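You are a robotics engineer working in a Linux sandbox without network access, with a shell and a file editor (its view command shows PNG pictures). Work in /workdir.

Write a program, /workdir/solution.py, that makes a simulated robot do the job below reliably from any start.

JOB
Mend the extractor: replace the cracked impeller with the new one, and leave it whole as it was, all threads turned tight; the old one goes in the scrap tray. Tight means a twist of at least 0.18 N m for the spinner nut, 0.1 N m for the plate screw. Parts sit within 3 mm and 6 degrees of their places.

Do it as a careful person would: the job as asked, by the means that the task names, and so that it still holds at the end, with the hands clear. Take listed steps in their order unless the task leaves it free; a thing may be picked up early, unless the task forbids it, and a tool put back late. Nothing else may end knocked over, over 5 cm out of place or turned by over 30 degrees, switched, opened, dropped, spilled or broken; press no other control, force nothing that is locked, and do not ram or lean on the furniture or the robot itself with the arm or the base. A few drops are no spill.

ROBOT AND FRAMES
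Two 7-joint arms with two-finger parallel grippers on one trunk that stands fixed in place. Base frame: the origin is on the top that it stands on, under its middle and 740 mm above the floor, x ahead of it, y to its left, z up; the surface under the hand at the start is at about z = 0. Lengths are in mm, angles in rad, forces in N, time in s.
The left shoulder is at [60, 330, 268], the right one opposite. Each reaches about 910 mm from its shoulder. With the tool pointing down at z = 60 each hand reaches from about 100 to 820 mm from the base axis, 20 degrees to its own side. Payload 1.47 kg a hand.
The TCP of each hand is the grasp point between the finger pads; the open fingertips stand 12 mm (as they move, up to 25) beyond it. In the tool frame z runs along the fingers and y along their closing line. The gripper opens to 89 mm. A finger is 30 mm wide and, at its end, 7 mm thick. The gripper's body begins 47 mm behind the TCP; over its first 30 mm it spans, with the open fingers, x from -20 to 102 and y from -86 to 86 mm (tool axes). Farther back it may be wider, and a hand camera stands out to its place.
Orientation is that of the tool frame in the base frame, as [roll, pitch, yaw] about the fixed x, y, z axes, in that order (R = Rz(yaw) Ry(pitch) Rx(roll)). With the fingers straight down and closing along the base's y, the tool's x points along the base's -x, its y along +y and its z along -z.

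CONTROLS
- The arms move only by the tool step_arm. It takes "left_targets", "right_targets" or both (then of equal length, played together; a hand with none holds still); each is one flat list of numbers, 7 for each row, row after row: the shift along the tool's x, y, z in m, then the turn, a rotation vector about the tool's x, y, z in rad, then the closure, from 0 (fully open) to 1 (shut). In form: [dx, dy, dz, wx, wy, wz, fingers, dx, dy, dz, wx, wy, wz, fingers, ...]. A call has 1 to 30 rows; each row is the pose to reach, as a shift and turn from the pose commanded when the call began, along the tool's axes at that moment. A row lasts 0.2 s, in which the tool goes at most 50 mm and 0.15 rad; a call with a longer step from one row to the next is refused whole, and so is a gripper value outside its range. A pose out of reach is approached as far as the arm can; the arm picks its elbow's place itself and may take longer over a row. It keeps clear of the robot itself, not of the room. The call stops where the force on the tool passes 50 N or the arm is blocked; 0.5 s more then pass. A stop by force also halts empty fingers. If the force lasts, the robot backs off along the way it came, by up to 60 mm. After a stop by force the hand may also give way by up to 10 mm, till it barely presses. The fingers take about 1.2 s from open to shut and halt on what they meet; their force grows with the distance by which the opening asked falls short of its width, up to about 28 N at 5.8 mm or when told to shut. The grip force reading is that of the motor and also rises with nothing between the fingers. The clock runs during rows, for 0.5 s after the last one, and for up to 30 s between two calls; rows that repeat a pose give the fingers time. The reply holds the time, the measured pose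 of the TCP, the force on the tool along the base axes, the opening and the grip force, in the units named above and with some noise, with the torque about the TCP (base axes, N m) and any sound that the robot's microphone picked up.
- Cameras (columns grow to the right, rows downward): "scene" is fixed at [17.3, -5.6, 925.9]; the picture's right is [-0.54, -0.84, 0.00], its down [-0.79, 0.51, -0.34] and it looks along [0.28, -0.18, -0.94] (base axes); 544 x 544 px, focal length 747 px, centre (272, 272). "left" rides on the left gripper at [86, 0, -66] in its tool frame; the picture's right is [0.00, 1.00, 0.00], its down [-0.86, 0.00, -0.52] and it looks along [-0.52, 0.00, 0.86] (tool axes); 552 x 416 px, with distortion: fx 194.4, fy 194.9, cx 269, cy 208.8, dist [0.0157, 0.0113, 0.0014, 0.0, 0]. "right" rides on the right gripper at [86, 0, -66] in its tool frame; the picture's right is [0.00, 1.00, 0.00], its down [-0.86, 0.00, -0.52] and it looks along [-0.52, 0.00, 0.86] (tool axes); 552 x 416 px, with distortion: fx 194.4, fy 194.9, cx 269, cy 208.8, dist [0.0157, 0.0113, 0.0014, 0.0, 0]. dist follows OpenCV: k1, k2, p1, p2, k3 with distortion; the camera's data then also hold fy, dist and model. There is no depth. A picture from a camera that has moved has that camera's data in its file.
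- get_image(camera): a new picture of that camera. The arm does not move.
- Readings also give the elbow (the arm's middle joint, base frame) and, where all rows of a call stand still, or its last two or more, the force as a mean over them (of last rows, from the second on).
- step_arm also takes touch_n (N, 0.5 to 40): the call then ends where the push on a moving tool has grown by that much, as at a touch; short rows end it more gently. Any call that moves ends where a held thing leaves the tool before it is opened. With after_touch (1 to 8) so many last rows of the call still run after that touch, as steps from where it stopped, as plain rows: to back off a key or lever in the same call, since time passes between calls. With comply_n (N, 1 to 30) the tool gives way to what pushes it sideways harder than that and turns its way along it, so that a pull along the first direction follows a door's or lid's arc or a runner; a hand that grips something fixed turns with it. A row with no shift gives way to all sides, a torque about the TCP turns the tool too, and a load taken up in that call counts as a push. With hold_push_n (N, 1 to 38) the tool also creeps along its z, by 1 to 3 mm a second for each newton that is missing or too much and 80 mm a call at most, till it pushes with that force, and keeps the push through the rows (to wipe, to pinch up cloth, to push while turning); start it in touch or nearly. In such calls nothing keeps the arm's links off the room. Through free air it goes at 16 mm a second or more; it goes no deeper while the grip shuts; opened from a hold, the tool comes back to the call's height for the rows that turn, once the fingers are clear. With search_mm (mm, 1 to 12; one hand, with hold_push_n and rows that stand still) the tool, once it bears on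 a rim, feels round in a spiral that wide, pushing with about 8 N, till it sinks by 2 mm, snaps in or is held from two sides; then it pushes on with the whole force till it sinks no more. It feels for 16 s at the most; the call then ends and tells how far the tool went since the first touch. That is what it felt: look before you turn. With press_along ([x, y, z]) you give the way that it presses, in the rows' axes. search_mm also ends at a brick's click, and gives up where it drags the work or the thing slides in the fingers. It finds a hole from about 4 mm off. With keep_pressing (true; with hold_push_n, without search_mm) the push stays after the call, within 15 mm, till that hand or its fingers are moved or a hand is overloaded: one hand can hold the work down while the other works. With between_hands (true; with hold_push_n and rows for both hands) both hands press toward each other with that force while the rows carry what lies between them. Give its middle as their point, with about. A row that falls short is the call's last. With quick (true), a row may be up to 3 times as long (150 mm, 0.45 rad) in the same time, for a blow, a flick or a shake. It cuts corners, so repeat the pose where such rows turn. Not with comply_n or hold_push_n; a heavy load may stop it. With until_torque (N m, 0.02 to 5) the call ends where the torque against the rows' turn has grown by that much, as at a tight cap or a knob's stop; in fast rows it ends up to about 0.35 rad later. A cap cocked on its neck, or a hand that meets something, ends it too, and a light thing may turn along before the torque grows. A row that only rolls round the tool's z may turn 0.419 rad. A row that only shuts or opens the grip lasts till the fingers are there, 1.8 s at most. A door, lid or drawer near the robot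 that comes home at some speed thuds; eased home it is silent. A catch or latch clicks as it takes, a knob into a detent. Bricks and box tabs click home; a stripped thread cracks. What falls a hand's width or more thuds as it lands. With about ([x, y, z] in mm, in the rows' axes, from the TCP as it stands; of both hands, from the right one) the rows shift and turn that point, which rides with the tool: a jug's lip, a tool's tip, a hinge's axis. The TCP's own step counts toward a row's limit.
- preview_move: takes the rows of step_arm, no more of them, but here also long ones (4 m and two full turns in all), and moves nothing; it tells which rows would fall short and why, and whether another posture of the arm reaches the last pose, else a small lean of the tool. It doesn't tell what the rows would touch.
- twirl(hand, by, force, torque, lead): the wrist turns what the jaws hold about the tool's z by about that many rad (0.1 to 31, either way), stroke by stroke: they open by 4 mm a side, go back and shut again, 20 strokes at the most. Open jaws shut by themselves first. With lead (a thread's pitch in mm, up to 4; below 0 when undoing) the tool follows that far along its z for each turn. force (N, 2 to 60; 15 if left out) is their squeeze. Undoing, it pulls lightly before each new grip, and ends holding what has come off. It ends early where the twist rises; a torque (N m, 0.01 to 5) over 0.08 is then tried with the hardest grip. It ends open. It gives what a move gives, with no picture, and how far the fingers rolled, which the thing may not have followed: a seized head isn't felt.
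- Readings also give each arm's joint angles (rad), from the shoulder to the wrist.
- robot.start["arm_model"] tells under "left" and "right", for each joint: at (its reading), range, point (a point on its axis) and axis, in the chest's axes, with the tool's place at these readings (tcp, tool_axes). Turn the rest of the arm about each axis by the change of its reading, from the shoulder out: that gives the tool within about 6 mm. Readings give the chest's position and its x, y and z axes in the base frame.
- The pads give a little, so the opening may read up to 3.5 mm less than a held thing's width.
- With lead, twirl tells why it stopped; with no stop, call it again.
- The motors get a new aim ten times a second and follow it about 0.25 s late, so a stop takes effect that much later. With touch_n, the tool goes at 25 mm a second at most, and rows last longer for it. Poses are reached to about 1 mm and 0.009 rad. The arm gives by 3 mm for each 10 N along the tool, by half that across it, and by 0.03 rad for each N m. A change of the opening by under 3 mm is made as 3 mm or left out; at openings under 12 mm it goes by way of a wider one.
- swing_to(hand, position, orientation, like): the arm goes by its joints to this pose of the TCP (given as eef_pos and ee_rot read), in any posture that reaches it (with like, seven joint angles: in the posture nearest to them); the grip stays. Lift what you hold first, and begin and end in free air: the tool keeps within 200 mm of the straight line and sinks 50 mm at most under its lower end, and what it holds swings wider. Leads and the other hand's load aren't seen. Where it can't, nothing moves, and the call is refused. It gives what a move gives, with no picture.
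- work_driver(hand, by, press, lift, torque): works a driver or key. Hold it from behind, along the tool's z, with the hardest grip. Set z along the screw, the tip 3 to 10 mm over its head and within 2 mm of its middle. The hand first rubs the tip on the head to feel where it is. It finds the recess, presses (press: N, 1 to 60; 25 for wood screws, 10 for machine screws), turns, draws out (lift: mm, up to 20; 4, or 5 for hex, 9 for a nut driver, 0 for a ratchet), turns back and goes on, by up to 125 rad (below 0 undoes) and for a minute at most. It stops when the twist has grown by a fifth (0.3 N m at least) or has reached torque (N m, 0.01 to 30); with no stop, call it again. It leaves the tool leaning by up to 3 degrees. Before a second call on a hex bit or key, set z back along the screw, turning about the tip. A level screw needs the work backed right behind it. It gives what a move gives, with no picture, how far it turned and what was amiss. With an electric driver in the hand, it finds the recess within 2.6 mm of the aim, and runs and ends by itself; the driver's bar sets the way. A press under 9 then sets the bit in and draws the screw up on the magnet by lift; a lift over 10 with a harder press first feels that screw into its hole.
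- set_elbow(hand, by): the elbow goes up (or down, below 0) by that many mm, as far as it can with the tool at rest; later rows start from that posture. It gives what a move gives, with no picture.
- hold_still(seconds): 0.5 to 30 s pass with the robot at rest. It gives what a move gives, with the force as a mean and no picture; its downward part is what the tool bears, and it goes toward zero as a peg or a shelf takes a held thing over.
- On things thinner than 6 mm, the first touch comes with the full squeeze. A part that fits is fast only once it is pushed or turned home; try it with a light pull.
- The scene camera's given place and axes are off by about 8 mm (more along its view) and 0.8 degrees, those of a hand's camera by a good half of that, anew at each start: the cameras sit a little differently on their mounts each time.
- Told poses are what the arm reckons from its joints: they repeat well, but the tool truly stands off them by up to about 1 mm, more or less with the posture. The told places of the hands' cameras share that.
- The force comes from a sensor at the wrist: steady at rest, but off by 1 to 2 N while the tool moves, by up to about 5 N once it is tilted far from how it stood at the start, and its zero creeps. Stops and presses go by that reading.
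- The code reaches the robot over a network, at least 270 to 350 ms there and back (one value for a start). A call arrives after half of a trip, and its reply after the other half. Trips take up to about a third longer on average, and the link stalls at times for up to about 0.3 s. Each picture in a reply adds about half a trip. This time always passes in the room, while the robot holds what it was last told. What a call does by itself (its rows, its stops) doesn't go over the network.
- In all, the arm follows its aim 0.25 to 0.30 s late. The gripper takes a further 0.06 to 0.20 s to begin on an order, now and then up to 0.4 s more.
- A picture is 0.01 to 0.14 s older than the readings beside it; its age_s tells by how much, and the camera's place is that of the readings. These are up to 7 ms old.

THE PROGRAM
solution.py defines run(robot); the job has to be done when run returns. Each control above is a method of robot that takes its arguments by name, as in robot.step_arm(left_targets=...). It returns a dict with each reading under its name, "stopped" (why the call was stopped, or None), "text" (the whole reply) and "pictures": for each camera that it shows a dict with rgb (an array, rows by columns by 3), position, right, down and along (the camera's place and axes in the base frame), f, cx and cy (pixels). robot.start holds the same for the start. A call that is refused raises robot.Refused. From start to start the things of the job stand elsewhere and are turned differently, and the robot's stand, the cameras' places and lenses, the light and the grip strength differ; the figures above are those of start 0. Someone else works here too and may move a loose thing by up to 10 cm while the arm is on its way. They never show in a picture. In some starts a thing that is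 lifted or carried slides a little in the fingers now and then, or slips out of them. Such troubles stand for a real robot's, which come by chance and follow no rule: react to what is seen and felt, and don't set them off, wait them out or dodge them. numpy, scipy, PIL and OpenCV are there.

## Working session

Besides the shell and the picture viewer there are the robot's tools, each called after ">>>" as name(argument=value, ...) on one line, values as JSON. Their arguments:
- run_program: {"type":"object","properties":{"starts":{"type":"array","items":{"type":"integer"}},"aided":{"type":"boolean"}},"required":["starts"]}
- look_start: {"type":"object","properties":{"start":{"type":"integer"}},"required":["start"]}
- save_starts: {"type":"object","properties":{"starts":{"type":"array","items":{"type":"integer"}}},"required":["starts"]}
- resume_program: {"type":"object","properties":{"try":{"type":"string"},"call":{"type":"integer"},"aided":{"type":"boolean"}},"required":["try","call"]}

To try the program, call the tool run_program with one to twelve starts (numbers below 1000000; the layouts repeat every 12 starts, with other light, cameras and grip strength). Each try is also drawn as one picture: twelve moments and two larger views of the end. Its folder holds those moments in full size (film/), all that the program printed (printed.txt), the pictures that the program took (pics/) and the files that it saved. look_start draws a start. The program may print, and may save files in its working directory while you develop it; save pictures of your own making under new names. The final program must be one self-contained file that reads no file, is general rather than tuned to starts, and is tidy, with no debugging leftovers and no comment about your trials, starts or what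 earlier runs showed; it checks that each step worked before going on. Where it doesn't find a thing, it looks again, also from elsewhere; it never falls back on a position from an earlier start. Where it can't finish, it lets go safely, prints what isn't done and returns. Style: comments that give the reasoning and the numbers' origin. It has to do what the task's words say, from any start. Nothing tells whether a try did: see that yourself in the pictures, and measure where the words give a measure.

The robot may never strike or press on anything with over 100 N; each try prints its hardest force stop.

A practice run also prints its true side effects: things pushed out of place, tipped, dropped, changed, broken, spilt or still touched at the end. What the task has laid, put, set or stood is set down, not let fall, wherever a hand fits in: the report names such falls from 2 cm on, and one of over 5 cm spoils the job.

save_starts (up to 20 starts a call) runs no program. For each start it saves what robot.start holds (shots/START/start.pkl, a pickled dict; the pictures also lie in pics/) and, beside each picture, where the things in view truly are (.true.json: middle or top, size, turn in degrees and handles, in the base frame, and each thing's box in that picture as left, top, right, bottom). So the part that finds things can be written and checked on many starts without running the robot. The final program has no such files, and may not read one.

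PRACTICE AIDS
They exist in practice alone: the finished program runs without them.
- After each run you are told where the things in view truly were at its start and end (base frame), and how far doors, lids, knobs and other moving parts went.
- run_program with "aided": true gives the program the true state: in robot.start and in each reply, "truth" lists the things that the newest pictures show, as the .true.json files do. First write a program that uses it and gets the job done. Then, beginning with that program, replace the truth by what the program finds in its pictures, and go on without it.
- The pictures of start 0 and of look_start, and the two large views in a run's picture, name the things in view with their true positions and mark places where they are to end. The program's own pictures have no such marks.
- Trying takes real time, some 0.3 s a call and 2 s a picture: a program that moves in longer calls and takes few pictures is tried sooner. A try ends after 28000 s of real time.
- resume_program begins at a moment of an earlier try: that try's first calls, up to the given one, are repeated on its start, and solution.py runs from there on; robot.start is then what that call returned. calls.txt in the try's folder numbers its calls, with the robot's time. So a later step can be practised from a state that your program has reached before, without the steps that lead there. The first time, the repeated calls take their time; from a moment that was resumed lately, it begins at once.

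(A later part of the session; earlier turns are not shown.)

```bash
cd /workdir && cat src/g_job.py
```

```text
# ---------------------------------------------------------------------------------- the job

STROKE_OPENING = 40.0  # the fingers between two strokes on the nut, 6 mm off it on each side
EDGE_TWIST = 0.014     # moves the edges of the plate or the grille by 1 mm


class Job(Hands):
    """The steps of the repair. Each can be tried again after it went wrong part of the way."""

    def __init__(self, robot):
        super().__init__(robot)
        self.levels = [SCREW_IN, SCREW_IN]  # how high each screw stands
        self.doubts = [0.0, 0.0]  # how far off that may be, after strokes that ended amiss
        self.turns = [0.0, 0.0]  # how far each has been undone
        self.tight = [True, True]
        self.caught = [False, False]  # whether it may hang by the very start of its thread
        self.astray = [False, False]  # whether it may stand beside the mouth of its boss
        self.slid = np.zeros(6)  # how far the fan was slid to make room
        self.driver_turn = self.driver_lean = 0.0  # the hand's yaw on the driver, from the stand's, and its lean
        self.barred = None  # (arm, part) where that arm found no way to the part's place

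    # ------------------------------------------------------------------------------ getting to know the table

    def survey(self):
        """Finds everything from above, then calibrates both cameras on the grille."""
        views = {arm: [] for arm in self.arms}
        order = sorted(self.arms, key=lambda arm: abs(arm.aim[1]))
        for arm in order:
            arm.move(at_height(arm.aim, max(arm.aim[2], 330)))  # over the driver and the easel
        for turn in (0.0, 0.8, -0.8):
            for arm in order:
                for y, yaw in ((110, 0.15), (330, -0.45)):
                    if self.travel(arm, pose((300, y * arm.side), 390, (yaw + turn) * arm.side), OPEN, alone=False):
                        views[arm].append(arm.look())
            everything = sum(views.values(), [])
            fan, score = search(everything, self.grille, self.grille.home, MAP[0, 0] / 2 + MAP[-1, -1] / 2, (330, 640))
            self.stand.pose, votes = find_stand(everything, self.stand)
            scores = [score]
            for part in (self.new, self.tray):
                part.pose, score = search(everything, part, 0, MAP[0, 0] / 2 + MAP[-1, -1] / 2, (330, 640))
                scores.append(score)
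            if min(scores) > 0.35 and votes > 0.9:
                break
        else:
            raise Trouble("the fan, the new impeller, the tray or the driver is not to be seen")
        self.housing.pose = at_height(fan, 0)
        self.room.survey(everything)
        for arm in order[::-1]:
            views[arm] += self.calibrate(arm, views[arm])
        everything = sum(views.values(), [])
        self.housing.pose = find_spout(everything, self.housing.pose)
        for part in (self.new, self.tray, self.stand):
            part.pose, _ = fit(everything, part, part.pose)
        self.room.survey(everything)

    def calibrate(self, arm, earlier):
        """Fits the camera's mounting to pictures of the grille from several sides and heights.

        The earlier pictures were taken from far to its side, and so fix the camera's turn about the tool.
        """
        views, far, seems_at, last = [], [], [], self.grille.at
        for turn, z in ((0.0, 300), (1.7, 240), (0.6, 150), (-0.6, 150), (-1.7, 240)):
            for ahead in (0, 50, 100):  # farther out, where the mast or an arm's base is near
                goal = pose(last[:2] + [ahead, 0], z, arm.azimuth(last) + turn)
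                if self.room.clearance(arm, goal, OPEN)[0] > 12 and self.travel(arm, goal):
                    views.append(arm.look())
                    if z > 200:  # closer up, a camera's error is enough to take one louvre for the next
                        at, share = seeming_pose(views[-1], self.grille, last, 25 if far else 130)
                        if share > 0.8:
                            far.append(views[-1])
                            seems_at.append(at)
                            last = at_height(at, last[2])
                    break
        share = 0
        if len(far) > 1:
            last, _ = fit(far, self.grille, last, seems_at=seems_at)
            last, share = fit(views, self.grille, last, reach=4, seems_at=[last] * len(views))
        if share < 0.8:
            raise Trouble(f"the {arm.name} camera's pictures of the grille don't agree")
        last, _ = fit(views + earlier, self.grille, last, reach=3, seems_at=[last] * len(views + earlier))
        self.housing.pose = at_height(last, 0)
        return views

    # ------------------------------------------------------------------------------ planning

    def swings(self, arm, held, axis, heights):
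        """Ranges of yaw, of three, two and one quarter turns, in which the arm can turn a load at that axis."""
        yaws = arm.azimuth(axis) + np.arange(-16, 17) * QUARTER / 8
        grip = inverse(held)
        room = np.min([self.room.clearance(arm, [compose(pose(axis, z, yaw), grip) for yaw in yaws], STROKE_OPENING,
                                           self.housing.pose) for z in heights], 0)
        for quarters in (3, 2, 1):
            worst = ndimage.minimum_filter1d(room, 8 * quarters + 1, mode="constant", cval=-np.inf)
            best = np.argmax(np.minimum(worst, 30) - 0.1 * np.abs(yaws - yaws[16]))
            if worst[best] > 12:
                yield yaws[best - 4 * quarters], yaws[best + 4 * quarters]

    def driver_choices(self):
        """Ways to grip the driver with which both screws can be turned by half a turn or more at a stroke.

        The hand leans away from its own shoulder where the stand is close to it.
        """
        found = []
        for arm in self.arms:
            for lean in (0.0, 0.15, 0.3, 0.45):
                held = inverse(pose((0, 0), self.driver.grip_height, 0, (lean, 0)))
                swing = min(np.ptp(next(self.swings(arm, held, self.screw_at(k), (SCREW_IN, CARRY)), 0)) for k in (0, 1))
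                if swing > 3:
                    found += [(merit + 4 * swing - 40 * lean - 8 * (lean > 0), arm, tool) for tool, room, merit
                              in zip(*self.grips(arm, self.driver, self.driver.at, lean)) if room > 5]
        return best_first(found)

    def presses(self, arm, tool):
        """Poses in which the other hand can hold the spout down while this one grips the grille there."""
        found = []
        outward = self.housing.pose[3] + QUARTER
        tip = place(self.housing.pose, (SPOUT[0], SPOUT[1], SPOUT_TOP))
        for lean in (0.4, 0.55):
            for turn in (-2.2, -QUARTER, -0.95, 0.95, QUARTER, 2.2):
                corner = (7 * abs(np.sin(turn)) + 13 * abs(np.cos(turn))) * np.sin(lean)  # it touches first
                press = pose(tip, tip[2] + corner, arm.other.unwound(tip, outward + turn), lean * heading(outward))
                press[:3] = place(press, (0, 0, finger_reach(0)))
                poses = [press, compose(press, pose((0, 0), HOVER, 0))]
                room = min(self.room.clearance(arm.other, poses, 0, self.housing.pose,
                                               (tool + [0, 0, up, 0, 0, 0], self.grille.grip_width)).min() for up in (0, 25))
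                if room > 5:
                    found.append((min(room, 25) - 3 * abs(press[3] - arm.other.azimuth(tip)) - 20 * lean, press))
        return sorted(found, key=lambda way: -way[0])

    def grille_choices(self):
        """Grips on the grille that leave the other hand a way to the spout.

        Fingers that close along the spout's line are best at keeping the fan from tipping.
        """
        found, arms = [], [arm for arm in self.arms if self.can_park(arm, self.grille)]
        for rank, (arm, tool) in enumerate(self.choices(self.grille, leans=[0.0])):
            for merit, press in self.presses(arm, tool)[:1] if arm in arms else []:
                found.append((merit - 2 * rank + 15 * abs(np.cos(tool[3] - self.housing.pose[3])), arm, tool, press))
        for arm, tool, press in best_first(found):
            above = compose(press, pose((0, 0), HOVER, 0))
            if any(self.room.routes(arm.other, arm.other.rest, above, OPEN, (tool, self.grille.grip_width))):
                yield arm, tool

    def workable(self, at):
        """Whether the grille and the screws can be reached with the fan at that pose."""
        real, self.housing.pose = self.housing.pose, at
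        fine = bool(self.driver_choices()) and any(self.grille_choices())
        self.housing.pose = real
        return fine

    # ------------------------------------------------------------------------------ the fan as a whole

    def slide_fan(self, way):
        """Slides the closed fan over the table by the grille's boss."""
        def end(_):
            return at_height(self.housing.pose + way[-1], self.grille.home)

        arm = self.fetch(self.grille, lambda: self.choices(self.grille, end, (0.0, 0.2, 0.3, 0.4)))
        start = self.housing.pose
        try:
            arm.play(polyline(arm.aim + way, 5), touch_n=15)  # it slides with 5 N
        finally:
            self.housing.pose = pose(arm.load_pose(), 0, start[3])
            self.slid[:2] += (self.housing.pose - start)[:2]
            self.release(arm)
        expected = self.housing.pose
        self.locate(arm, self.housing)
        self.slid[:2] += (self.housing.pose - expected)[:2]

    def make_room(self):
        """Where the fan stands too close to the robot, slides it to the nearest spot with room to spare."""
        for _ in range(3):
            for way in self.room.slides(self.housing, 11):
                spare = 8 if len(way) > 1 else 2  # a slide ends some mm off
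                ends = [self.housing.pose + way[-1] + pose(spare * heading(k * QUARTER), 0, 0) for k in range(4)]
                if not np.any(way[-1] % 20) and all(map(self.workable, ends)):
                    break
            else:
                raise Trouble("there is no room to work on the fan")
            if len(way) == 1:
                return
            self.slide_fan(way)
        raise Trouble("the fan doesn't slide to where there is room")

    def restore_fan(self):
        if np.linalg.norm(self.slid) > 12:
            way = min(self.room.slides(self.housing, 4), key=lambda way: np.linalg.norm(way[-1] + self.slid))
            if len(way) > 1:
                self.slide_fan(way)
        if np.linalg.norm(self.slid) > 30:
            raise Trouble("the fan is not back where it stood")

    # ------------------------------------------------------------------------------ the grille

    def take_off_grille(self):
        """The catch can hold more than the fan weighs, so the other hand holds the spout down."""
        if not self.closed:
            return self.put_aside(self.grille)
        self.make_room()
        arm = self.fetch(self.grille, self.grille_choices)
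        holder, start = arm.other, arm.aim
        for _, press in self.presses(arm, arm.aim)[:4]:
            above = compose(press, pose((0, 0), HOVER, 0))
            if self.travel(holder, above, 0, [press], alone=False):
                break
        else:
            raise Trouble("the other hand doesn't get to the spout")
        if not holder.move(compose(press, pose((0, 0), -6, 0)), 5, touch_n=4) or abs(holder.aim[2] - press[2]) > 5:
            raise Trouble("the other hand missed the spout")
        holder.wait(4, hold_push_n=15)
        idle = arm.push
        for _ in range(10):
            arm.rise(3, 1.5)
            if "pop" in arm.reply["text"] or (arm.pose[2] > start[2] + 5 and idle - arm.push < 3):
                self.closed = False
                break
        else:
            arm.move(start, 3)
        holder.move(above, 8)
        if self.closed:
            raise Trouble("the grille doesn't come off")
        self.retire(holder)
        self.lift(arm)
        self.park(arm)

    def put_aside(self, part):
        """Takes a part that is free off the fan."""
        if not part.aside:
            arms = [arm for arm in self.arms if self.can_park(arm, part)]
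            arm = self.fetch(part, lambda: (way for way in self.choices(part) if way[0] in arms))
            self.lift(arm, CARRY + 8)  # the screws hang out below the plate
            self.park(arm)

    def put_on_grille(self):
        if self.closed:
            return
        arm, at = self.bring_square(self.grille)
        self.seat(arm, at, RIM + 4, 6, EDGE_TWIST)
        for force in (3, 3, 12, 22, 32, 38):
            if force == 3:
                self.wiggle(arm, 1.2, EDGE_TWIST)
            else:
                arm.wait(8, hold_push_n=force)
            if "snap" in arm.reply["text"]:
                break
        else:
            arm.move(arm.pose, 2)
            raise Trouble("the grille doesn't snap in")
        arm.move(arm.pose, 2)
        self.closed = True
        self.release(arm)

    def bring_square(self, part):
        """Brings the plate or grille over the housing, which is measured first: they will hide it."""
        def choices():
            return self.choices(part, lambda _: at_height(self.housing.pose, part.home))

        for arm, tool in islice(choices(), 4):
            over = compose(at_height(self.housing.pose, part.home), compose(inverse(part.at), tool))
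            if self.travel(arm, pose(over, 140, arm.unwound(over, over[3])), OPEN):
                self.locate(arm, self.housing)
                break
        arm = self.fetch(part, choices)
        if part is self.plate and part.aside:
            self.centre_screws(arm)
        self.lift(arm)
        at = self.bring_handily(arm, at_height(self.housing.pose, part.home))
        if at is None:
            raise Trouble(f"there is no way to the housing with the {part.name}")
        self.check_load(arm)
        return arm, at

    # ------------------------------------------------------------------------------ threads

    def begin_strokes(self, arm, axis, heights, undo):
        """Carries the load over the axis, to the start of the widest stroke there is room for."""
        for swing in self.swings(arm, arm.held, axis, heights):
            start, end = swing if undo else swing[::-1]
            stroke = arm.carrying(line(pose(axis, heights[0], start), pose(axis, heights[0], end), turn=QUARTER))
            if self.travel(arm, arm.carrying(pose(axis, CARRY, start)), then=stroke):
                return start, end
        raise Trouble(f"there is no room to turn the {arm.load.name}")

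    def tighten(self, arm, end, step, press, torque):
        """Turns the load clockwise toward the yaw end; tells whether the twist reached that torque twice in a row.

        Only a twist that is felt on the move counts: at rest the fan creeps round and takes it off.
        """
        def bites(yaw, step):
            return arm.roll(yaw, step, hold_push_n=press, until_torque=max(torque - arm.twist, torque / 2))
< truncated lines 291-478 >
...1000, arm, swing)
                               for arm in self.arms for swing in [self.nut_swing(arm)] if swing])
            height = self.nut.seat[2] + self.nut.grip_height
            return [(arm, pose(self.housing.pose, height, swing[0])) for arm, swing in ways]

        arm = self.fetch(self.nut, choices)
        swing = self.nut_swing(arm)
        if swing is None:
            raise Trouble("there is no room to turn the nut")
        return arm, swing

    def take_off_nut(self):
        nut = self.nut
        if not self.nut_on:
            return self.put_aside(nut)
        arm, (start, end) = self.grip_nut()
        axis, climb = self.housing.pose, NUT_PITCH * (end - start) / (2 * np.pi)
        # The push keeps the fan from turning along while the nut breaks loose.
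        arm.wait(3, hold_push_n=12)
        arm.roll(start + 0.7, 0.07, hold_push_n=12)
        arm.move(at_height(arm.aim, arm.pose[2]))
        for _ in range(int(NUT_PITCH * (NUT_TURNS + 3) / climb)):
            arm.roll(end, 0.4, climb)
            nut.seat[2] = min(nut.seat[2] + climb, nut.home + NUT_PITCH * NUT_TURNS)
            if not self.nut_holds(arm):
                self.nut_on = False
                self.lift(arm)
                return self.park(arm)
            self.regrip_nut(arm, axis, start)
        raise Trouble("the spinner nut doesn't come off")

    def start_nut(self):
        """Brings the nut to the shaft and turns it till its thread has caught; returns as grip_nut does."""
        nut = self.nut

        def choices():
            ways = self.choices(nut, lambda _: at_height(self.housing.pose, nut.home))
            return (way for way in ways if self.nut_swing(way[0]))

        arm = self.fetch(nut, choices)
        self.lift(arm)
        for _ in range(3):
            start, end = self.begin_strokes(arm, self.housing.pose, (nut.home, CARRY), False)
            self.locate(arm, self.housing)
            if self.over(arm, self.housing.pose, CARRY):
                break
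        self.check_load(arm)
        axis, nut.seat[2] = self.housing.pose, nut.home + NUT_PITCH * NUT_TURNS
        for radius in (0, 1.0, 1.8, 2.6):
            arm.align(arm.carrying(pose(axis, SHAFT_TOP + 4, start)))
            self.lower(arm, pose(axis, nut.seat[2], start))
            if radius:
                self.wiggle(arm, radius)
            arm.roll(end, 0.3, hold_push_n=4, until_torque=0.25)
            if self.nut_holds(arm):
                nut.seat[2] += NUT_PITCH * (end - start) / (2 * np.pi)
                self.nut_on = True
                return arm, self.nut_swing(arm) or (end, start)
            arm.rise(SHAFT_TOP + 4 - arm.load_pose()[2], 3)
            arm.roll(start, 0.4)
        raise Trouble("the spinner nut doesn't catch its thread")

    def put_on_nut(self):
        nut = self.nut
        arm, (end, start) = self.grip_nut() if self.nut_on else self.start_nut()
        axis, climb = self.housing.pose, NUT_PITCH * (end - start) / (2 * np.pi)
        for _ in range(int(NUT_PITCH * (NUT_TURNS + 2) / -climb)):
            self.regrip_nut(arm, axis, start)
            near = nut.seat[2] + climb < nut.home + 0.6 * NUT_PITCH
            tight = self.tighten(arm, end, 0.1 if near else 0.4, 10, 0.22)
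            nut.seat[2] = max(nut.seat[2] + NUT_PITCH * (arm.load_yaw - start) / (2 * np.pi), nut.home)
            arm.move(at_height(arm.aim, arm.pose[2]))
            if tight:
                self.release(arm)
                if nut.seat[2] < nut.home + 2 * NUT_PITCH:
                    return
                self.take_off_nut()
                raise Trouble("the spinner nut binds before it is down")
        raise Trouble("the spinner nut doesn't go tight")

    # ------------------------------------------------------------------------------ plate and impellers

    def take_off_plate(self):
        self.turn_screws(undo=True)
        try:
            self.put_aside(self.plate)
        except Stuck:  # a screw still holds by its last turn
            self.caught = [True, True]
            raise

    def centre_screws(self, arm):
        """Slides the plate over the table along a shrinking spiral, which sweeps its screws to their holes' middles.

        They stand up to 2 mm off there, and one that hangs over 1.5 mm off misses its boss and topples.
        """
        spiral = np.zeros((84, 6))
        spiral[:, :2] = (np.linspace(3.6, 0.5, 84) * heading(np.arange(84) * QUARTER / 2)).T
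        arm.play([*(arm.aim + spiral), arm.aim, arm.aim])

    def seat_plate(self, arm, at):
        """Lowers the plate into the rim; tells whether it got home.

        A wiggle can topple a screw that already touches its boss. So the plate is first only pressed, for a
        screw that finds its boss gives a pull like a touch, and then slid away from the side on which it hangs.
        """
        arm.align(arm.carrying(at_height(at, RIM + 2.5)))
        idle = arm.read("moment")
        for _ in range(5):
            height = self.lower(arm, at)
            if height < 2:
                return True
            arm.wait(5, hold_push_n=3)
            if arm.load_pose()[2] - at[2] > height - 1.5:
                x, y, _ = arm.read("moment") - idle
                if np.hypot(x, y) > 0.08:  # 3 N on one edge make 0.2 N m
                    arm.move(arm.aim + pose(1.3 * heading(np.arctan2(-x, y)), 0, 0), 0.3, hold_push_n=3)
                else:
                    self.wiggle(arm, 1.0, EDGE_TWIST)
        return self.lower(arm, at) < 2

    def put_on_plate(self):
        if self.plate.pose is not None:
            arm, at = self.bring_square(self.plate)
            home = self.seat_plate(arm, at)
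            if arm.load_pose()[2] > RIM - 1:
                raise Trouble("the plate doesn't go into the rim")
            self.astray = [True, True]  # inside the rim, only a leaning screw can prop it up
            self.release(arm)
            if home:
                view = self.locate(arm, self.housing)
                self.astray = [not self.screw_stands(view, k) for k in (0, 1)]
        self.right_screws()

    def screw_at(self, k, z=0.0, inward=0.0, aside=0.0):
        """A pose on a screw's axis, or beside it, with the fan's yaw."""
        x, y = SCREWS[k]
        return compose(self.housing.pose, pose((x - inward * np.sign(x), y + aside), z, 0))

    def screw_stands(self, view, k):
        """Whether the picture shows that screw upright; one that leans has its head 4 to 7 mm off."""
        at = self.screw_at(k, self.levels[k])
        found, share = fit([view], SCREW_HEAD, at, np.array([3, 3, 0, 0, 0, 0]), 5)
        return share > AGREE and np.linalg.norm((found - at)[:2]) < 2.6

    def pinch_screw(self, arm, k, yaw, radial):
        """Sets a leaning screw upright along the fingers' closing line; returns how high they felt the plate.

        The rim leaves the fingers no room to open toward it. So they come down beside the screw and slide over
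        it, which rolls a head that leans toward the rim or the ring into the gap between them.
        """
        def tool(z, *shift):
            return pose(self.screw_at(k, 0, *shift), z, yaw)

        arm.opening = 14 if radial else 34  # the head is 11 wide, and the rim 15 from its middle
        reach = finger_reach(arm.opening)
        arm.align(tool(RIM + 10 + reach, 3, 29 * radial))
        arm.rise(-20, 2.5, touch_n=3)
        felt, low = arm.pose[2] - reach, arm.pose[2] + 1.5
        way = [tool(low, 3, 29), tool(low, 0, 26), tool(low)] if radial else [tool(low, 3)]
        arm.move(way[0])
        with suppress(Trouble):  # a head that slips from the fingers ends a move
            if not (radial and arm.play(polyline(way, 3), touch_n=3)):
                arm.grip(0)
                arm.play([way[-1] + [0, 0, up, 0, 0, 0] for up in (1.5, 3, 3, 3, 1.5, 0)])  # frees its tip
        arm.grip(14 if radial else 24)
        arm.move(at_height(arm.aim, RIM + 10 + reach), 4)
        return felt

    def right_screw(self, k):
        """Pinches a screw's head from two sides in turn; tells whether it and the plate were already right."""
        ways, at = [], self.screw_at(k)
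        for arm, turn, quarter in product(self.arms, (0, np.pi), (QUARTER, -QUARTER)):
            middle = arm.unwound(at, at[3] + turn + quarter / 2)
            tools = np.array([pose(at, z, middle + t * quarter) for z in (140, 82) for t in (-0.5, 0.5)])
            room = self.room.clearance(arm, tools, 34, self.housing.pose).min()
            if room > 5:
                merit = min(room, 30) - 4 * abs(middle - arm.azimuth(at)) - arm.radius(at) / 40 + 10 * arm.at_work
                ways.append((merit, arm, tools))
        arm, tools = next(((arm, tools) for arm, tools in best_first(ways) if self.travel(arm, tools[0], 34, tools[1:])),
                          (None, None))
        if arm is None:
            raise Trouble("no hand can reach a plate screw")
        stands = self.screw_stands(self.locate(arm, self.housing), k)
        if np.hypot(*(self.screw_at(k) - arm.aim)[:2]) > 12:
            return False  # the fan isn't where it was
        right = self.pinch_screw(arm, k, tools[0, 3], False) < PLATE_TOP + 2 and stands
        if not right:
            self.pinch_screw(arm, k, tools[1, 3], True)
            self.pinch_screw(arm, k, tools[0, 3], False)
        arm.move(at_height(arm.aim, 140), 15)
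        return right

    def right_screws(self):
        for _ in range(5):
            for k in np.flatnonzero(self.astray):
                self.astray[k] = not self.right_screw(k)
        if any(self.astray):
            raise Trouble("a plate screw doesn't stand in its boss")

    def tray_spot(self, arm):
        """The place in the tray that lies handiest for the arm, 10 mm or more from the tray's walls."""
        spots = place(self.tray.pose, [(x, y, 0) for x in (0, -18, 18) for y in (0, -8, 8)])
        return pose(min(spots, key=lambda spot: abs(arm.radius(spot) - HANDY)), TRAY_FLOOR, 0)

    def bring_round(self, part, target, end):
        """Fetches an impeller and brings it over the pose end(arm) in the tray or housing, which is then measured."""
        def choices():
            return (way for way in self.choices(part, end) if self.barred != (way[0], part))

        if not any(choices()):  # no one grip will do at both ends, so it is set down between the arms
            arm = self.fetch(part, lambda: self.choices(part, leans=(0.0, 0.2, 0.4) if part.aside else (0.0, 0.2)))
            self.lift(arm)
            self.park(arm, pose((HANDY, 0), 0, 0))
            self.barred = self.barred if any(choices()) else None
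        arm = self.fetch(part, choices)
        self.lift(arm)
        for _ in range(3):
            at = self.bring_handily(arm, end(arm))
            if at is None:
                self.barred = arm, part
                raise Trouble(f"there is no way to the {target.name} with the {part.name}")
            self.locate(arm, target)
            if self.over(arm, end(arm), CARRY):
                self.check_load(arm, exact=target is self.housing)
                return arm, pose(end(arm), at[2], at[3])
        raise Trouble(f"the {target.name} doesn't stay in one place")

    def scrap_old(self):
        arm, at = self.bring_round(self.old, self.tray, self.tray_spot)
        arm.move(arm.carrying(at_height(at, 45)), 12)
        if self.lower(arm, at) > 6:
            raise Trouble("the old impeller doesn't go down into the tray")
        self.release(arm, TRAY_FLOOR)

    def put_in_new(self):
        arm, at = self.bring_round(self.new, self.housing, lambda _: at_height(self.housing.pose, self.new.home))
        self.seat(arm, at, RIM + 4, 4)
        self.release(arm)

    # ------------------------------------------------------------------------------ the whole

    def free_hands(self):
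        """After a trouble: puts away what is held and takes both hands back to their rests."""
        for arm in self.arms:
            arm.move(arm.pose)
        for arm in self.arms:
            part = arm.load
            if part is None:
                if arm.aim[2] < 200:
                    arm.rise(HOVER, 10)
            elif abs(arm.width - part.grip_width) > 4:
                self.fallen, arm.load = (arm, part, arm.load_pose()), None
                arm.grip(part.opening)
                arm.rise(HOVER + 20, 10)
            elif part is self.driver:
                arm.rise(max(POST_TOP + 15 - arm.load_pose()[2], 1), 3)
                self.stow_driver(arm)
            elif self.fastened(part):
                self.release(arm)
            else:
                self.lift(arm)
                self.park(arm)
        if self.fallen:
            self.find_fallen(*self.fallen)
            self.fallen = None
        for arm in sorted(self.arms, key=lambda arm: -np.hypot(*arm.aim[4:])):  # a leaning hand is the outer one
            self.retire(arm)

    def let_go(self):
        """The last resort: sets down what is still held right where it is."""
        for arm in self.arms:
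            if arm.load:
                self.lower(arm, pose((0, 0), 0, 0))
                self.release(arm, 0)

    def steps(self):
        return [("finding the things", self.survey),
                ("taking off the grille", self.take_off_grille),
                ("undoing the plate screws", lambda: self.turn_screws(undo=True)),
                ("taking off the plate", self.take_off_plate),
                ("taking off the spinner nut", self.take_off_nut),
                ("putting the cracked impeller in the tray", self.scrap_old),
                ("putting in the new impeller", self.put_in_new),
                ("tightening the spinner nut", self.put_on_nut),
                ("putting on the plate", self.put_on_plate),
                ("tightening the plate screws", lambda: self.turn_screws(undo=False)),
                ("snapping on the grille", self.put_on_grille),
                ("sliding the fan back", self.restore_fan),
                ("taking the hands clear", self.free_hands)]

    def works(self, name, step):
        try:
            step()
        except (Trouble, self.arms[0].robot.Refused) as trouble:
            print(f"While {name}: {trouble}.")
            return False
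        return True

    def attempt(self, name, step):
        for _ in range(6):
            if self.works(name, step):
                return True
            if not any(self.works("freeing the hands", self.free_hands) for _ in range(3)):
                self.works("letting go", self.let_go)
                break
        return False


def run(robot):
    job = Job(robot)
    steps = job.steps()
    for done, (name, step) in enumerate(steps):
        if not job.attempt(name, step):
            print("Not done: " + "; ".join(name for name, _ in steps[done:]) + ".")
            return
    print("The new impeller is in, the extractor is whole, and the cracked impeller is in the tray.")
```

>>> run_program(starts=[186,189,188,185], aided=true)

```text
start 186: the program ran to its end; ended at 721 s after 380 calls; force stops 1, the hardest at 400 N; side effects: xf plate is still touched; picture: runs/053_start186/film.png
truly, at the start (base frame, mm): fan housing middle [185.0, -31.0, 31.0], turned -36.0 degrees; inlet plate middle [175.0, -45.0, 59.0], turned -36.0 degrees; spinner nut middle [175.0, -45.0, 52.0], turned -36.0 degrees; fan grille middle [175.0, -45.0, 73.0], turned -36.0 degrees; cracked impeller middle [175.0, -45.0, 29.0], turned -36.0 degrees; scrap tray top [270.0, -271.0, 4.0], turned -83.0 degrees; fan leaflet middle [495.0, -136.0, 133.0], turned -89.0 degrees; cross screwdriver middle [198.0, -421.0, 114.0], turned -98.0 degrees; screwdriver stand middle [170.0, -449.0, 43.0], turned -93.0 degrees
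truly, at the end (base frame, mm): fan housing middle [186.0, -12.0, 31.0], turned -32.0 degrees; new impeller middle [210.0, 236.0, 17.0], turned -102.0 degrees; inlet plate middle [177.0, -26.0, 59.0], turned -32.0 degrees; spinner nut middle [177.0, -27.0, 52.0], turned -31.0 degrees; plate screw middle [129.0, 36.0, 62.0], turned -97.0 degrees; plate screw middle [237.0, -43.0, 65.0], turned -85.0 degrees; fan grille middle [360.0, 199.0, 16.0], turned -91.0 degrees; cracked impeller middle [177.0, -27.0, 29.0], turned -32.0 degrees; scrap tray top [270.0, -271.0, 4.0], turned -83.0 degrees; scrap tray middle [270.0, -271.0, 15.0], turned -83.0 degrees; fan leaflet middle [495.0, -136.0, 133.0], turned -89.0 degrees; cross screwdriver middle [198.0, -422.0, 114.0], turned -79.0 degrees; screwdriver stand middle [170.0, -449.0, 43.0], turned -93.0 degrees
While xseat: right hand: stopped in row 1 (right hand): the force on the tool passed its limit at 400 N (the readings are from after the stop); the commanded pose is now the measured one.
== FAILED xseat

start 189: the program ran to its end; ended at 602 s after 298 calls; force stops 1, the hardest at 50 N; side effects: none; picture: runs/053_start189/film.png
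truly, at the start (base frame, mm): fan housing middle [191.0, 111.0, 31.0], turned -97.0 degrees; new impeller middle [215.0, 406.0, 17.0], turned -167.0 degrees; inlet plate middle [174.0, 113.0, 59.0], turned -97.0 degrees; spinner nut middle [174.0, 113.0, 52.0], turned -97.0 degrees; plate screw middle [166.0, 53.0, 51.0], turned -97.0 degrees; fan grille middle [174.0, 113.0, 73.0], turned -97.0 degrees; cracked impeller middle [174.0, 113.0, 29.0], turned -97.0 degrees; fan leaflet middle [472.0, 102.0, 133.0], turned -99.0 degrees; cross screwdriver middle [133.0, -106.0, 114.0], turned -97.0 degrees; scrap tray middle [246.0, -119.0, 15.0], turned -89.0 degrees
truly, at the end (base frame, mm): fan housing middle [190.0, 109.0, 31.0], turned -95.0 degrees; new impeller middle [215.0, 406.0, 17.0], turned -167.0 degrees; inlet plate middle [173.0, 111.0, 59.0], turned -95.0 degrees; spinner nut middle [173.0, 111.0, 52.0], turned -95.0 degrees; plate screw middle [178.0, 172.0, 57.0], turned 85.0 degrees; plate screw middle [171.0, -36.0, 4.0], turned 1.0 degrees; fan grille middle [379.0, 479.0, 16.0], turned 25.0 degrees; cracked impeller middle [173.0, 111.0, 29.0], turned -95.0 degrees; scrap tray top [246.0, -119.0, 4.0], turned -89.0 degrees; cross screwdriver middle [132.0, -106.0, 114.0], turned -71.0 degrees; screwdriver stand middle [105.0, -134.0, 43.0], turned -92.0 degrees; scrap tray middle [246.0, -119.0, 15.0], turned -89.0 degrees; fan leaflet middle [472.0, 102.0, 133.0], turned -99.0 degrees
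While xseat: left hand: stopped in row 1 (left hand): the force on the tool passed its limit at 50 N (the readings are from after the stop); the commanded pose is now the measured one.
== FAILED xseat

start 188: the program ran to its end; ended at 743 s after 378 calls; force stops 0; side effects: none; picture: runs/053_start188/film.png
truly, at the start (base frame, mm): fan housing middle [204.0, -123.0, 31.0], turned -44.0 degrees; new impeller middle [289.0, 82.0, 17.0], turned 147.0 degrees; inlet plate middle [192.0, -135.0, 59.0], turned -44.0 degrees; spinner nut middle [192.0, -135.0, 52.0], turned -44.0 degrees; fan grille middle [192.0, -135.0, 73.0], turned -44.0 degrees; cracked impeller middle [192.0, -135.0, 29.0], turned -44.0 degrees; scrap tray top [233.0, -438.0, 4.0], turned -102.0 degrees; fan leaflet middle [504.0, -171.0, 133.0], turned -93.0 degrees; scrap tray middle [233.0, -438.0, 15.0], turned -102.0 degrees; cross screwdriver middle [44.0, -508.0, 114.0], turned -84.0 degrees
truly, at the end (base frame, mm): fan housing middle [202.0, -125.0, 31.0], turned -44.0 degrees; new impeller middle [289.0, 82.0, 17.0], turned 147.0 degrees; inlet plate middle [190.0, -137.0, 59.0], turned -45.0 degrees; spinner nut middle [189.0, -137.0, 52.0], turned -44.0 degrees; plate screw middle [146.0, -95.0, 57.0], turned -120.0 degrees; plate screw middle [233.0, -180.0, 57.0], turned 169.0 degrees; fan grille middle [141.0, 141.0, 16.0], turned -100.0 degrees; cracked impeller middle [189.0, -137.0, 29.0], turned -44.0 degrees; scrap tray top [233.0, -438.0, 4.0], turned -102.0 degrees; fan leaflet middle [504.0, -171.0, 133.0], turned -93.0 degrees; scrap tray middle [233.0, -438.0, 15.0], turned -102.0 degrees; screwdriver stand middle [23.0, -541.0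, 43.0], turned -79.0 degrees
== DONE

start 185: the program ran to its end; ended at 725 s after 385 calls; force stops 0; side effects: none; picture: runs/053_start185/film.png
truly, at the start (base frame, mm): fan housing middle [230.0, -57.0, 31.0], turned -110.0 degrees; new impeller middle [121.0, 131.0, 17.0], turned 90.0 degrees; inlet plate middle [214.0, -51.0, 59.0], turned -110.0 degrees; spinner nut middle [214.0, -51.0, 52.0], turned -110.0 degrees; plate screw middle [193.0, -109.0, 51.0], turned -110.0 degrees; fan grille middle [214.0, -51.0, 73.0], turned -110.0 degrees; cracked impeller middle [214.0, -51.0, 29.0], turned -110.0 degrees; scrap tray top [241.0, -305.0, 4.0], turned -89.0 degrees; fan leaflet middle [483.0, -151.0, 133.0], turned -94.0 degrees; scrap tray middle [241.0, -305.0, 15.0], turned -89.0 degrees; screwdriver stand middle [172.0, -467.0, 43.0], turned -84.0 degrees
truly, at the end (base frame, mm): fan housing middle [231.0, -59.0, 31.0], turned -110.0 degrees; new impeller middle [121.0, 131.0, 17.0], turned 90.0 degrees; inlet plate middle [215.0, -53.0, 59.0], turned -110.0 degrees; spinner nut middle [215.0, -53.0, 52.0], turned -110.0 degrees; plate screw middle [235.0, 4.0, 57.0], turned 54.0 degrees; plate screw middle [194.0, -111.0, 57.0], turned -164.0 degrees; fan grille middle [300.0, 179.0, 16.0], turned -60.0 degrees; cracked impeller middle [215.0, -53.0, 29.0], turned -110.0 degrees; scrap tray top [241.0, -305.0, 4.0], turned -89.0 degrees; scrap tray middle [241.0, -305.0, 15.0], turned -89.0 degrees; fan leaflet middle [483.0, -151.0, 133.0], turned -94.0 degrees; screwdriver stand middle [172.0, -467.0, 43.0], turned -84.0 degrees
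== DONE
```

```bash
cd /workdir && for s in 186 189 188 185; do echo "--- $s"; grep -E "^X|^While" runs/053_start$s/log.txt | cut -c1-220; done
```

```text
--- 186
X offset [-1.16  1.37]
X     z 64.3 [-2.33  0.7 ] None M [ 0.03  0.04 -0.01] F [ 0.3  0.  -1.1]
X     z 64.3 [-1.33  1.2 ] None M [ 0.04  0.05 -0.01] F [ 0.4  0.  -1.1]
X     z 61.2 [-1.83  1.7 ] None M [ 0.04  0.07 -0.01] F [ 0.5  0.  -1.3]
X     z 59.5 [-0.32  1.01] 3 M [ 0.16  0.1  -0.06] F [ 1.3 -0.5  0.6]
X     z 58.7 [-0.97  0.84] None M [ 0.11  0.12 -0.04] F [ 2.4 -0.2 -3. ]
X     z 53.0 [-1.62  0.86] 3 M [0.   0.03 0.01] F [ 0.6 -0.2 -1. ]
X     z 51.6 [-1.11  1.52] None M [-0.04  0.03 -0.01] F [ 0.3  0.1 -0.7]
X stands 0 True
X stands 1 True
X [39]  seated     [(62, 1, 57, 48.0, 0), (-61, 0, 57, 48.0, 0)] [([52.0, 67.0], 0)] ['1.0/0.81', '1.1/1.00']
X [41]  upset      [(59, 1, 57, 46.0, 22), (-62, -1, 57, 48.0, 0)] [([52.0, 67.0], 0)] ['3.8/0.75', '0.8/1.00']
X stands 0 False
X [43]  T 0 felt 56.1 [(60, 0, 57, 48.0, 0), (-62, -1, 57, 48.0, 0)] [([52.0, 67.0], 0)] ['1.6/0.62', '0.0/0.00']
X [44]  R 0 felt 56.1 [(61, 0, 57, 48.0, 0), (-61, 0, 57, 48.0, 0)] [([52.0, 67.0], 0)] ['0.0/0.00', '1.3/0.62']
X [45]  T 0 felt 55.9 [(61, 0, 57, 48.0, 0), (-61, 0, 57, 48.0, 0)] [([52.0, 67.0], 0)] ['1.1/0.81', '0.0/0.00']
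X stands 0 True
X [47]  T 0 felt 56.1 [(60, 0, 57, 48.0, 0), (-61, -1, 57, 48.0, 0)] [([52.0, 67.0], 0)] ['1.0/0.81', '0.0/0.00']
X [49]  upset      [(61, -1, 57, 48.0, 0), (-62, 0, 57, 46.0, 23)] [([52.0, 67.0], 0)] ['1.2/1.00', '3.9/0.69']
X stands 1 False
X [51]  T 1 felt 55.9 [(60, -1, 57, 48.0, 0), (-62, 0, 57, 48.0, 0)] [([52.0, 67.0], 0)] ['3.4/0.88', '1.2/0.94']
While xseat: right hand: stopped in row 1 (right hand): the force on the tool passed its limit at 400 N (the readings are from after the stop); the commanded pose is now the measured one.
--- 189
X offset [ 1.8  -0.07]
X     z 63.8 [ 0.74 -0.57] None M [0. 0. 0.] F [ 0.1  0.2 -0.6]
X     z 64.6 [ 1.95 -0.36] None M [-0.03  0.03  0.  ] F [ 0.3  0.3 -0.8]
X     z 61.1 [1.67 0.15] None M [ 0.02 -0.02  0.04] F [-0.2  0.4 -0.2]
X     z 60.4 [ 1.71 -0.59] 3 M [ 0.08 -0.22  0.12] F [-1.7  0.5  2.7]
X     z 59.1 [ 0.29 -0.56] 3 M [-0.02  0.08 -0.02] F [-2.4  1.2 -0.8]
X     z 51.7 [ 0.78 -0.94] None M [ 0.05  0.01 -0.1 ] F [0.2 1.1 1.4]
X stands 0 True
X stands 1 True
X [36]  seated     [(60, 0, 57, 48.0, 0), (-62, 0, 57, 48.0, 0)] [([52.0, 67.0], 0)] ['1.1/1.00', '1.5/1.00']
X [38]  upset      [(61, 0, 57, 46.0, 15), (-62, -1, 57, 48.0, 0)] [([52.0, 67.0], 0)] ['2.6/0.62', '2.0/1.00']
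X stands 0 True
While xseat: left hand: stopped in row 1 (left hand): the force on the tool passed its limit at 50 N (the readings are from after the stop); the commanded pose is now the measured one.
--- 188
X offset [ 1.45 -1.06]
X     z 64.4 [ 2.72 -0.65] None M [ 0.05 -0.03  0.01] F [-0.1 -0.3 -0.7]
X     z 64.5 [ 1.73 -0.73] None M [0.01 0.   0.  ] F [ 0.1  0.  -0.7]
X     z 60.3 [ 1.48 -0.83] None M [ 0.    0.   -0.01] F [-1.3 -0.2  0.3]
X     z 60.3 [ 1.43 -0.73] 3 M [ 0.02 -0.03  0.  ] F [-0.7 -0.1  0.4]
X     z 51.6 [ 1.56 -0.78] 3.0 M [-0.01  0.01 -0.09] F [-0.6 -1.   0.6]
X     z 51.4 [ 1.62 -0.65] None M [ 0.    0.07 -0.03] F [ 0.3 -0.3  0.5]
X stands 0 True
X stands 1 True
X [33]  seated     [(60, 1, 57, 48.0, 0), (-61, 2, 57, 48.0, 0)] [([52.0, 67.0], 0)] ['1.3/1.00', '1.0/1.00']
X [35]  upset      [(61, 2, 57, 46.0, 20), (-60, 0, 57, 48.0, 0)] [([52.0, 67.0], 0)] ['2.5/0.44', '2.0/1.00']
X stands 0 False
X [37]  T 0 felt 55.7 [(62, 1, 57, 48.0, 0), (-60, 0, 57, 48.0, 0)] [([52.0, 67.0], 0)] ['0.5/0.88', '3.1/0.81']
X [38]  R 0 felt 56.1 [(62, 1, 57, 48.0, 0), (-60, 0, 57, 48.0, 0)] [([52.0, 67.0], 0)] ['0.6/1.00', '1.2/0.81']
X [39]  T 0 felt 55.7 [(62, 1, 57, 48.0, 0), (-61, 1, 57, 48.0, 0)] [([52.0, 67.0], 0)] ['1.0/1.00', '1.6/0.81']
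X stands 0 True
X [41]  T 0 felt 55.5 [(62, 1, 57, 48.0, 0), (-59, 0, 57, 48.0, 0)] [([52.0, 67.0], 0)] ['0.9/1.00', '3.0/0.81']
X [43]  upset      [(61, 0, 57, 48.0, 0), (-62, 2, 57, 47.0, 18)] [([52.0, 67.0], 0)] ['3.1/0.94', '3.7/0.75']
X stands 1 False
X [45]  T 1 felt 55.7 [(61, 1, 57, 48.0, 0), (-63, -1, 57, 46.0, 16)] [([52.0, 67.0], 0)] ['0.0/0.00', '2.6/0.75']
X [46]  R 1 felt 55.7 [(59, -1, 57, 48.0, 0), (-63, -5, 57, 48.0, 0)] [([52.0, 67.0], 0)] ['0.0/0.00', '0.0/0.00']
X [47]  T 1 felt 55.6 [(59, 2, 57, 48.0, 0), (-63, 1, 57, 48.0, 0)] [([52.0, 67.0], 0)] ['0.0/0.00', '1.9/1.00']
X stands 1 True
X [49]  T 1 felt 55.6 [(62, 1, 57, 48.0, 0), (-61, 0, 57, 48.0, 0)] [([52.0, 67.0], 0)] ['0.0/0.00', '0.6/1.00']
X right hand: stopped in row 5 (right hand): the held thing left the tool; the commanded pose is now the measured one
X [51]  upset      [(64, -1, 57, 48.0, 0), (-58, -1, 57, 48.0, 0)] [([52.0, 67.0], 0)] ['1.6/1.00', '3.0/1.00']
--- 185
X offset [ 1.76 -0.39]
X     z 64.2 [ 0.65 -1.17] None M [0.04 0.   0.  ] F [ 0.  -0.2 -1.1]
X     z 64.9 [ 1.85 -0.57] None M [0.03 0.   0.  ] F [ 0.  -0.2 -0.9]
X     z 61.5 [ 1.25 -0.17] None M [ 0.03  0.01 -0.01] F [ 0.1 -0.2 -1.1]
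X     z 60.9 [1.27 0.09] 3 M [-0.03  0.01 -0.09] F [-2.6  0.2  1. ]
X     z 51.6 [ 1.87 -0.11] 3.0 M [ 0.07 -0.04 -0.01] F [ 0.1 -0.1  0. ]
X     z 51.6 [ 1.99 -0.  ] None M [-0.04 -0.05 -0.04] F [-0.2 -0.6  0.6]
X stands 0 True
X stands 1 True
X [33]  seated     [(61, 1, 57, 48.0, 0), (-62, 1, 57, 48.0, 0)] [([52.0, 67.0], 0)] ['1.1/1.00', '0.7/1.00']
X [35]  upset      [(58, 0, 57, 46.0, 21), (-62, 0, 57, 48.0, 0)] [([52.0, 67.0], 0)] ['4.6/0.62', '0.3/0.56']
X stands 0 False
X [37]  T 0 felt 55.6 [(59, 1, 57, 46.0, 19), (-62, 0, 57, 48.0, 0)] [([52.0, 67.0], 0)] ['3.6/0.56', '0.0/0.00']
X [38]  R 0 felt 55.9 [(61, -2, 57, 46.0, 22), (-62, 0, 57, 48.0, 0)] [([52.0, 67.0], 0)] ['0.0/0.00', '1.3/0.62']
X [39]  T 0 felt 56.1 [(65, 0, 57, 48.0, 0), (-58, -1, 57, 48.0, 0)] [([52.0, 67.0], 0)] ['3.2/0.81', '0.0/0.00']
X stands 0 True
X [41]  T 0 felt 55.7 [(60, 0, 57, 48.0, 0), (-62, 0, 57, 48.0, 0)] [([52.0, 67.0], 0)] ['0.4/0.75', '0.0/0.00']
X [43]  upset      [(60, 0, 57, 48.0, 0), (-62, 0, 57, 48.0, 0)] [([52.0, 67.0], 0)] ['1.9/1.00', '0.6/1.00']
X [45]  upset      [(58, 0, 57, 47.0, 14), (-62, -1, 57, 48.0, 0)] [([52.0, 67.0], 0)] ['3.8/0.69', '0.5/0.81']
X stands 0 False
X [47]  T 0 felt 55.6 [(61, 0, 57, 48.0, 0), (-61, -1, 57, 48.0, 0)] [([52.0, 67.0], 0)] ['0.3/0.81', '0.0/0.00']
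X [48]  R 0 felt 55.8 [(62, 0, 57, 48.0, 0), (-61, 0, 57, 48.0, 0)] [([52.0, 67.0], 0)] ['0.0/0.00', '1.7/0.69']
X [49]  T 0 felt 55.9 [(62, 0, 57, 48.0, 0), (-61, 0, 57, 48.0, 0)] [([52.0, 67.0], 0)] ['0.8/0.75', '0.0/0.00']
X stands 0 True
X [51]  T 0 felt 55.6 [(61, 0, 57, 48.0, 0), (-62, 0, 57, 48.0, 0)] [([52.0, 67.0], 0)] ['0.5/0.81', '0.0/0.00']
```

```bash
cd /workdir && cat dev/lg.sh; tail -25 runs/053_start186/log.txt | cut -c1-260; echo; tail -22 runs/053_start189/log.txt | cut -c1-260
```

```text
#!/bin/bash
# lg.sh run start from to [exclude]
awk -v a=$3 -v b=$4 '{ if (match($0,/^  #[0-9]+/)) c=substr($0,4,RLENGTH-3)+0; if (c>=a && c<=b) print }' /workdir/runs/0$1_start$2/log.txt | grep -vE "${5:-search}" | sed 's/: the force on the tool.*/ TOUCH/; s/: the torque grew.*/ TORQ/; s/ J-\?[0-9]*\/-\?[0-9]*\/-\?[0-9]*//; s/(right hand)//; s/(left hand)//; s/^ *//; s/  */ /g' | cut -c1-170
    search housing (175.7 -45.1 0.0 y55.0 l0.0,0.0) 0.33
    fit[50] housing x1 (176.0 -46.0 0.0 y324.0 l0.0,0.0) share 0.92 moved 0.9 err [ 1.02 -0.22] dyaw 0.0 true z [0.0, 62.0] tilt 0
    fit[50] housing x1 (176.0 -46.0 0.0 y324.0 l0.0,0.0) share 0.92 moved 0.9 err [ 1.02 -0.22] dyaw 0.0 true z [0.0, 62.0] tilt 0
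    fit[50] screw x1 (125.6 -4.6 62.6 y324.0 l0.0,0.0) share 0.81 moved 5.5 err [-0.42  3.35] dyaw 0.0 true z [46.0, 68.0] tilt 23
X stands 1 False
  #364 t692 r align n5  (128.6 -12.0 96.8 y143.5 l0.0,0.1) F[ 0.3 -0.1  0.1] Mz-0.01 w34.4 J-19/43/155  
  #365 t695 r pinch_screw n8 t3 (129.1 -11.5 80.7 y143.5 l0.0,0.1) F[ 0.3 -0.5  0.8] Mz-0.01 w34.4 J-15/45/156 row 8 (right hand): the force on the tool changed by as much as  
  #366 t696 r pinch_screw n1  (129.1 -11.9 82.1 y143.5 l-0.1,0.0) F[ 0.3 -0.1  0.2] Mz0.00 w34.4 J-16/45/156  
  #367 t697 r grip n1  (129.1 -12.0 82.0 y143.5 l-0.1,0.0) F[ 0.3 -0.1  0.2] Mz-0.01 w10.7 J-16/45/156  
  #368 t699 r pinch_screw n6  (129.2 -11.3 82.6 y143.5 l0.0,0.1) F[ 0.1 -0.3  0.3] Mz0.00 w10.7 J-16/45/156  
  #369 t700 r grip n1  (129.2 -11.3 82.6 y143.5 l-0.1,0.0) F[0.2 0.  0. ] Mz0.00 w23.7 J-16/45/156  
  #370 t702 r pinch_screw n4  (129.1 -11.9 96.9 y143.5 l-0.1,0.0) F[ 0.6  0.2 -0.1] Mz-0.02 w23.7 J-19/43/155  
      screws [([126.0, -10.0, 57.0], [48.0, 66.0], 0), ([224.0, -82.0, 57.0], [48.0, 66.0], 0)]
X [51]  T 1 felt 55.9 [(60, -1, 57, 48.0, 0), (-62, 0, 57, 48.0, 0)] [([52.0, 67.0], 0)] ['3.4/0.88', '1.2/0.94']
  #372 t706 r align n15  (146.0 12.3 97.3 y53.7 l-0.1,0.1) F[ 0.6 -0.1  0.4] Mz0.00 w13.7 J-19/63/150  
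  #373 t708 r align n3  (145.4 11.3 97.4 y53.7 l-0.1,0.1) F[0.5 0.1 0.1] Mz-0.01 w13.7 J-19/63/150  
  #374 t709 r align n3  (146.3 11.5 97.1 y53.7 l-0.1,0.1) F[ 0.3 -0.1  0.2] Mz0.00 w13.7 J-19/63/150  
  #375 t712 r pinch_screw n8 t3 (146.6 12.0 81.4 y53.7 l-0.1,0.1) F[ 0.4 -0.3  0.4] Mz0.00 w13.7 J-15/66/151 row 8 (right hand): the force on the tool changed by as much as  
  #376 t712 r pinch_screw n1  (146.1 11.3 82.4 y53.7 l-0.1,0.1) F[ 0.4 -0.1  0. ] Mz-0.01 w13.7 J-15/66/151  
  #377 t716 r pinch_screw n11 t3 (126.5 -10.5 82.8 y53.7 l-0.1,0.1) F[ 0.2 -0.3  0.6] Mz0.00 w13.7 J-22/61/155  
  #378 t717 r grip n1  (126.1 -10.0 82.8 y53.7 l-0.1,0.1) F[-1.5  1.4  0. ] Mz0.00 w10.7 J-22/61/155  
  #379 t719 r pinch_screw n6  (127.0 -8.8 86.4 y53.7 l-0.1,0.1) F[-0.5 -4.  10.1] Mz-0.01 w10.7 J-22/60/154  
  #380 t721 r grip n1  (126.5 -6.8 90.6 y53.6 l-0.3,0.0) F[0.6 0.3 4.4] Mz-0.02 w13.7 J-23/60/154 row 1 (right hand): the force on the tool passed its limit at 40 
While xseat: right hand: stopped in row 1 (right hand): the force on the tool passed its limit at 400 N (the readings are from after the stop); the commanded pose is now the measured one.
== FAILED xseat

  #284 t582 l grip n1  (176.7 47.0 90.4 y-97.1 l15.6,-15.4) F[0.7 1.1 1.3] Mz0.07 w26.4 J-1/34/141  
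  #285 t584 l upset n5  (176.2 46.8 140.6 y-97.1 l15.6,-15.4) F[0.9 1.1 1.3] Mz0.08 w26.4 J-8/33/138  
  #286 t586 l upset n3  (176.5 46.6 139.6 y-97.0 l-0.1,0.0) F[0.  0.1 0.3] Mz0.00 w26.4 J-30/35/155  
      screws [([181.0, 175.0, 57.0], [48.0, 66.0], 0), ([167.0, 53.0, 57.0], [46.0, 68.0], 15)]
X [38]  upset      [(61, 0, 57, 46.0, 15), (-62, -1, 57, 48.0, 0)] [([52.0, 67.0], 0)] ['2.6/0.62', '2.0/1.00']
  #289 t588 l travel n3  (167.1 52.2 139.9 y-97.0 l-0.0,0.0) F[0.1 0.1 0.2] Mz-0.01 w34.4 J-32/34/157  
      screws [([181.0, 175.0, 57.0], [48.0, 66.0], 0), ([167.0, 53.0, 57.0], [46.0, 68.0], 15)]
    search housing (174.5 113.5 0.0 y82.5 l0.0,0.0) 0.47
    fit[39] housing x1 (174.4 113.6 0.0 y262.9 l0.0,0.0) share 1.00 moved 0.1 err [ 0.31 -0.52] dyaw -0.1 true z [0.0, 62.0] tilt 0
    fit[39] housing x1 (174.4 113.6 0.0 y262.9 l0.0,0.0) share 1.00 moved 0.1 err [ 0.31 -0.52] dyaw -0.1 true z [0.0, 62.0] tilt 0
    fit[39] screw x1 (168.0 50.5 62.4 y262.9 l0.0,0.0) share 0.69 moved 2.6 err [ 1.02 -2.48] dyaw 0.0 true z [46.0, 68.0] tilt 15
X stands 0 True
  #291 t590 l align n5  (167.2 56.3 96.8 y-97.0 l-0.0,-0.1) F[0.1 0.3 0.2] Mz0.00 w34.4 J-26/37/161  
  #292 t592 l align n3  (167.6 55.4 96.8 y-97.5 l0.0,-0.1) F[0.1 0.3 0.3] Mz0.00 w34.4 J-25/37/161  
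  #293 t593 l align n3  (167.3 55.7 97.3 y-97.0 l0.0,-0.1) F[0.2 0.2 0.1] Mz0.00 w34.4 J-26/37/161  
  #294 t596 l pinch_screw n8 t3 (167.3 55.4 81.3 y-97.0 l0.0,-0.1) F[0.5 0.2 0.6] Mz0.01 w34.4 J-22/39/162 row 8 (left hand): the force on the tool changed by as much as w 
  #295 t597 l pinch_screw n1  (167.0 55.7 82.3 y-97.0 l0.0,-0.1) F[0.2 0.2 0.2] Mz0.00 w34.4 J-22/39/162  
  #296 t599 l grip n1  (167.0 55.8 82.2 y-97.0 l0.0,-0.1) F[0.3 0.4 0.2] Mz0.01 w10.8 J-22/39/162  
  #297 t601 l pinch_screw n6  (167.1 56.1 83.4 y-97.0 l0.0,-0.1) F[0.1 0.1 0.3] Mz0.00 w10.8 J-23/39/162  
  #298 t602 l grip n1  (167.2 55.6 83.9 y-97.4 l0.1,-0.1) F[0.1 0.2 0.2] Mz0.00 w22.3 J-23/38/161 row 1 (left hand): the force on the tool passed its limit at 50  heard: thud
While xseat: left hand: stopped in row 1 (left hand): the force on the tool passed its limit at 50 N (the readings are from after the stop); the commanded pose is now the measured one.
== FAILED xseat
```

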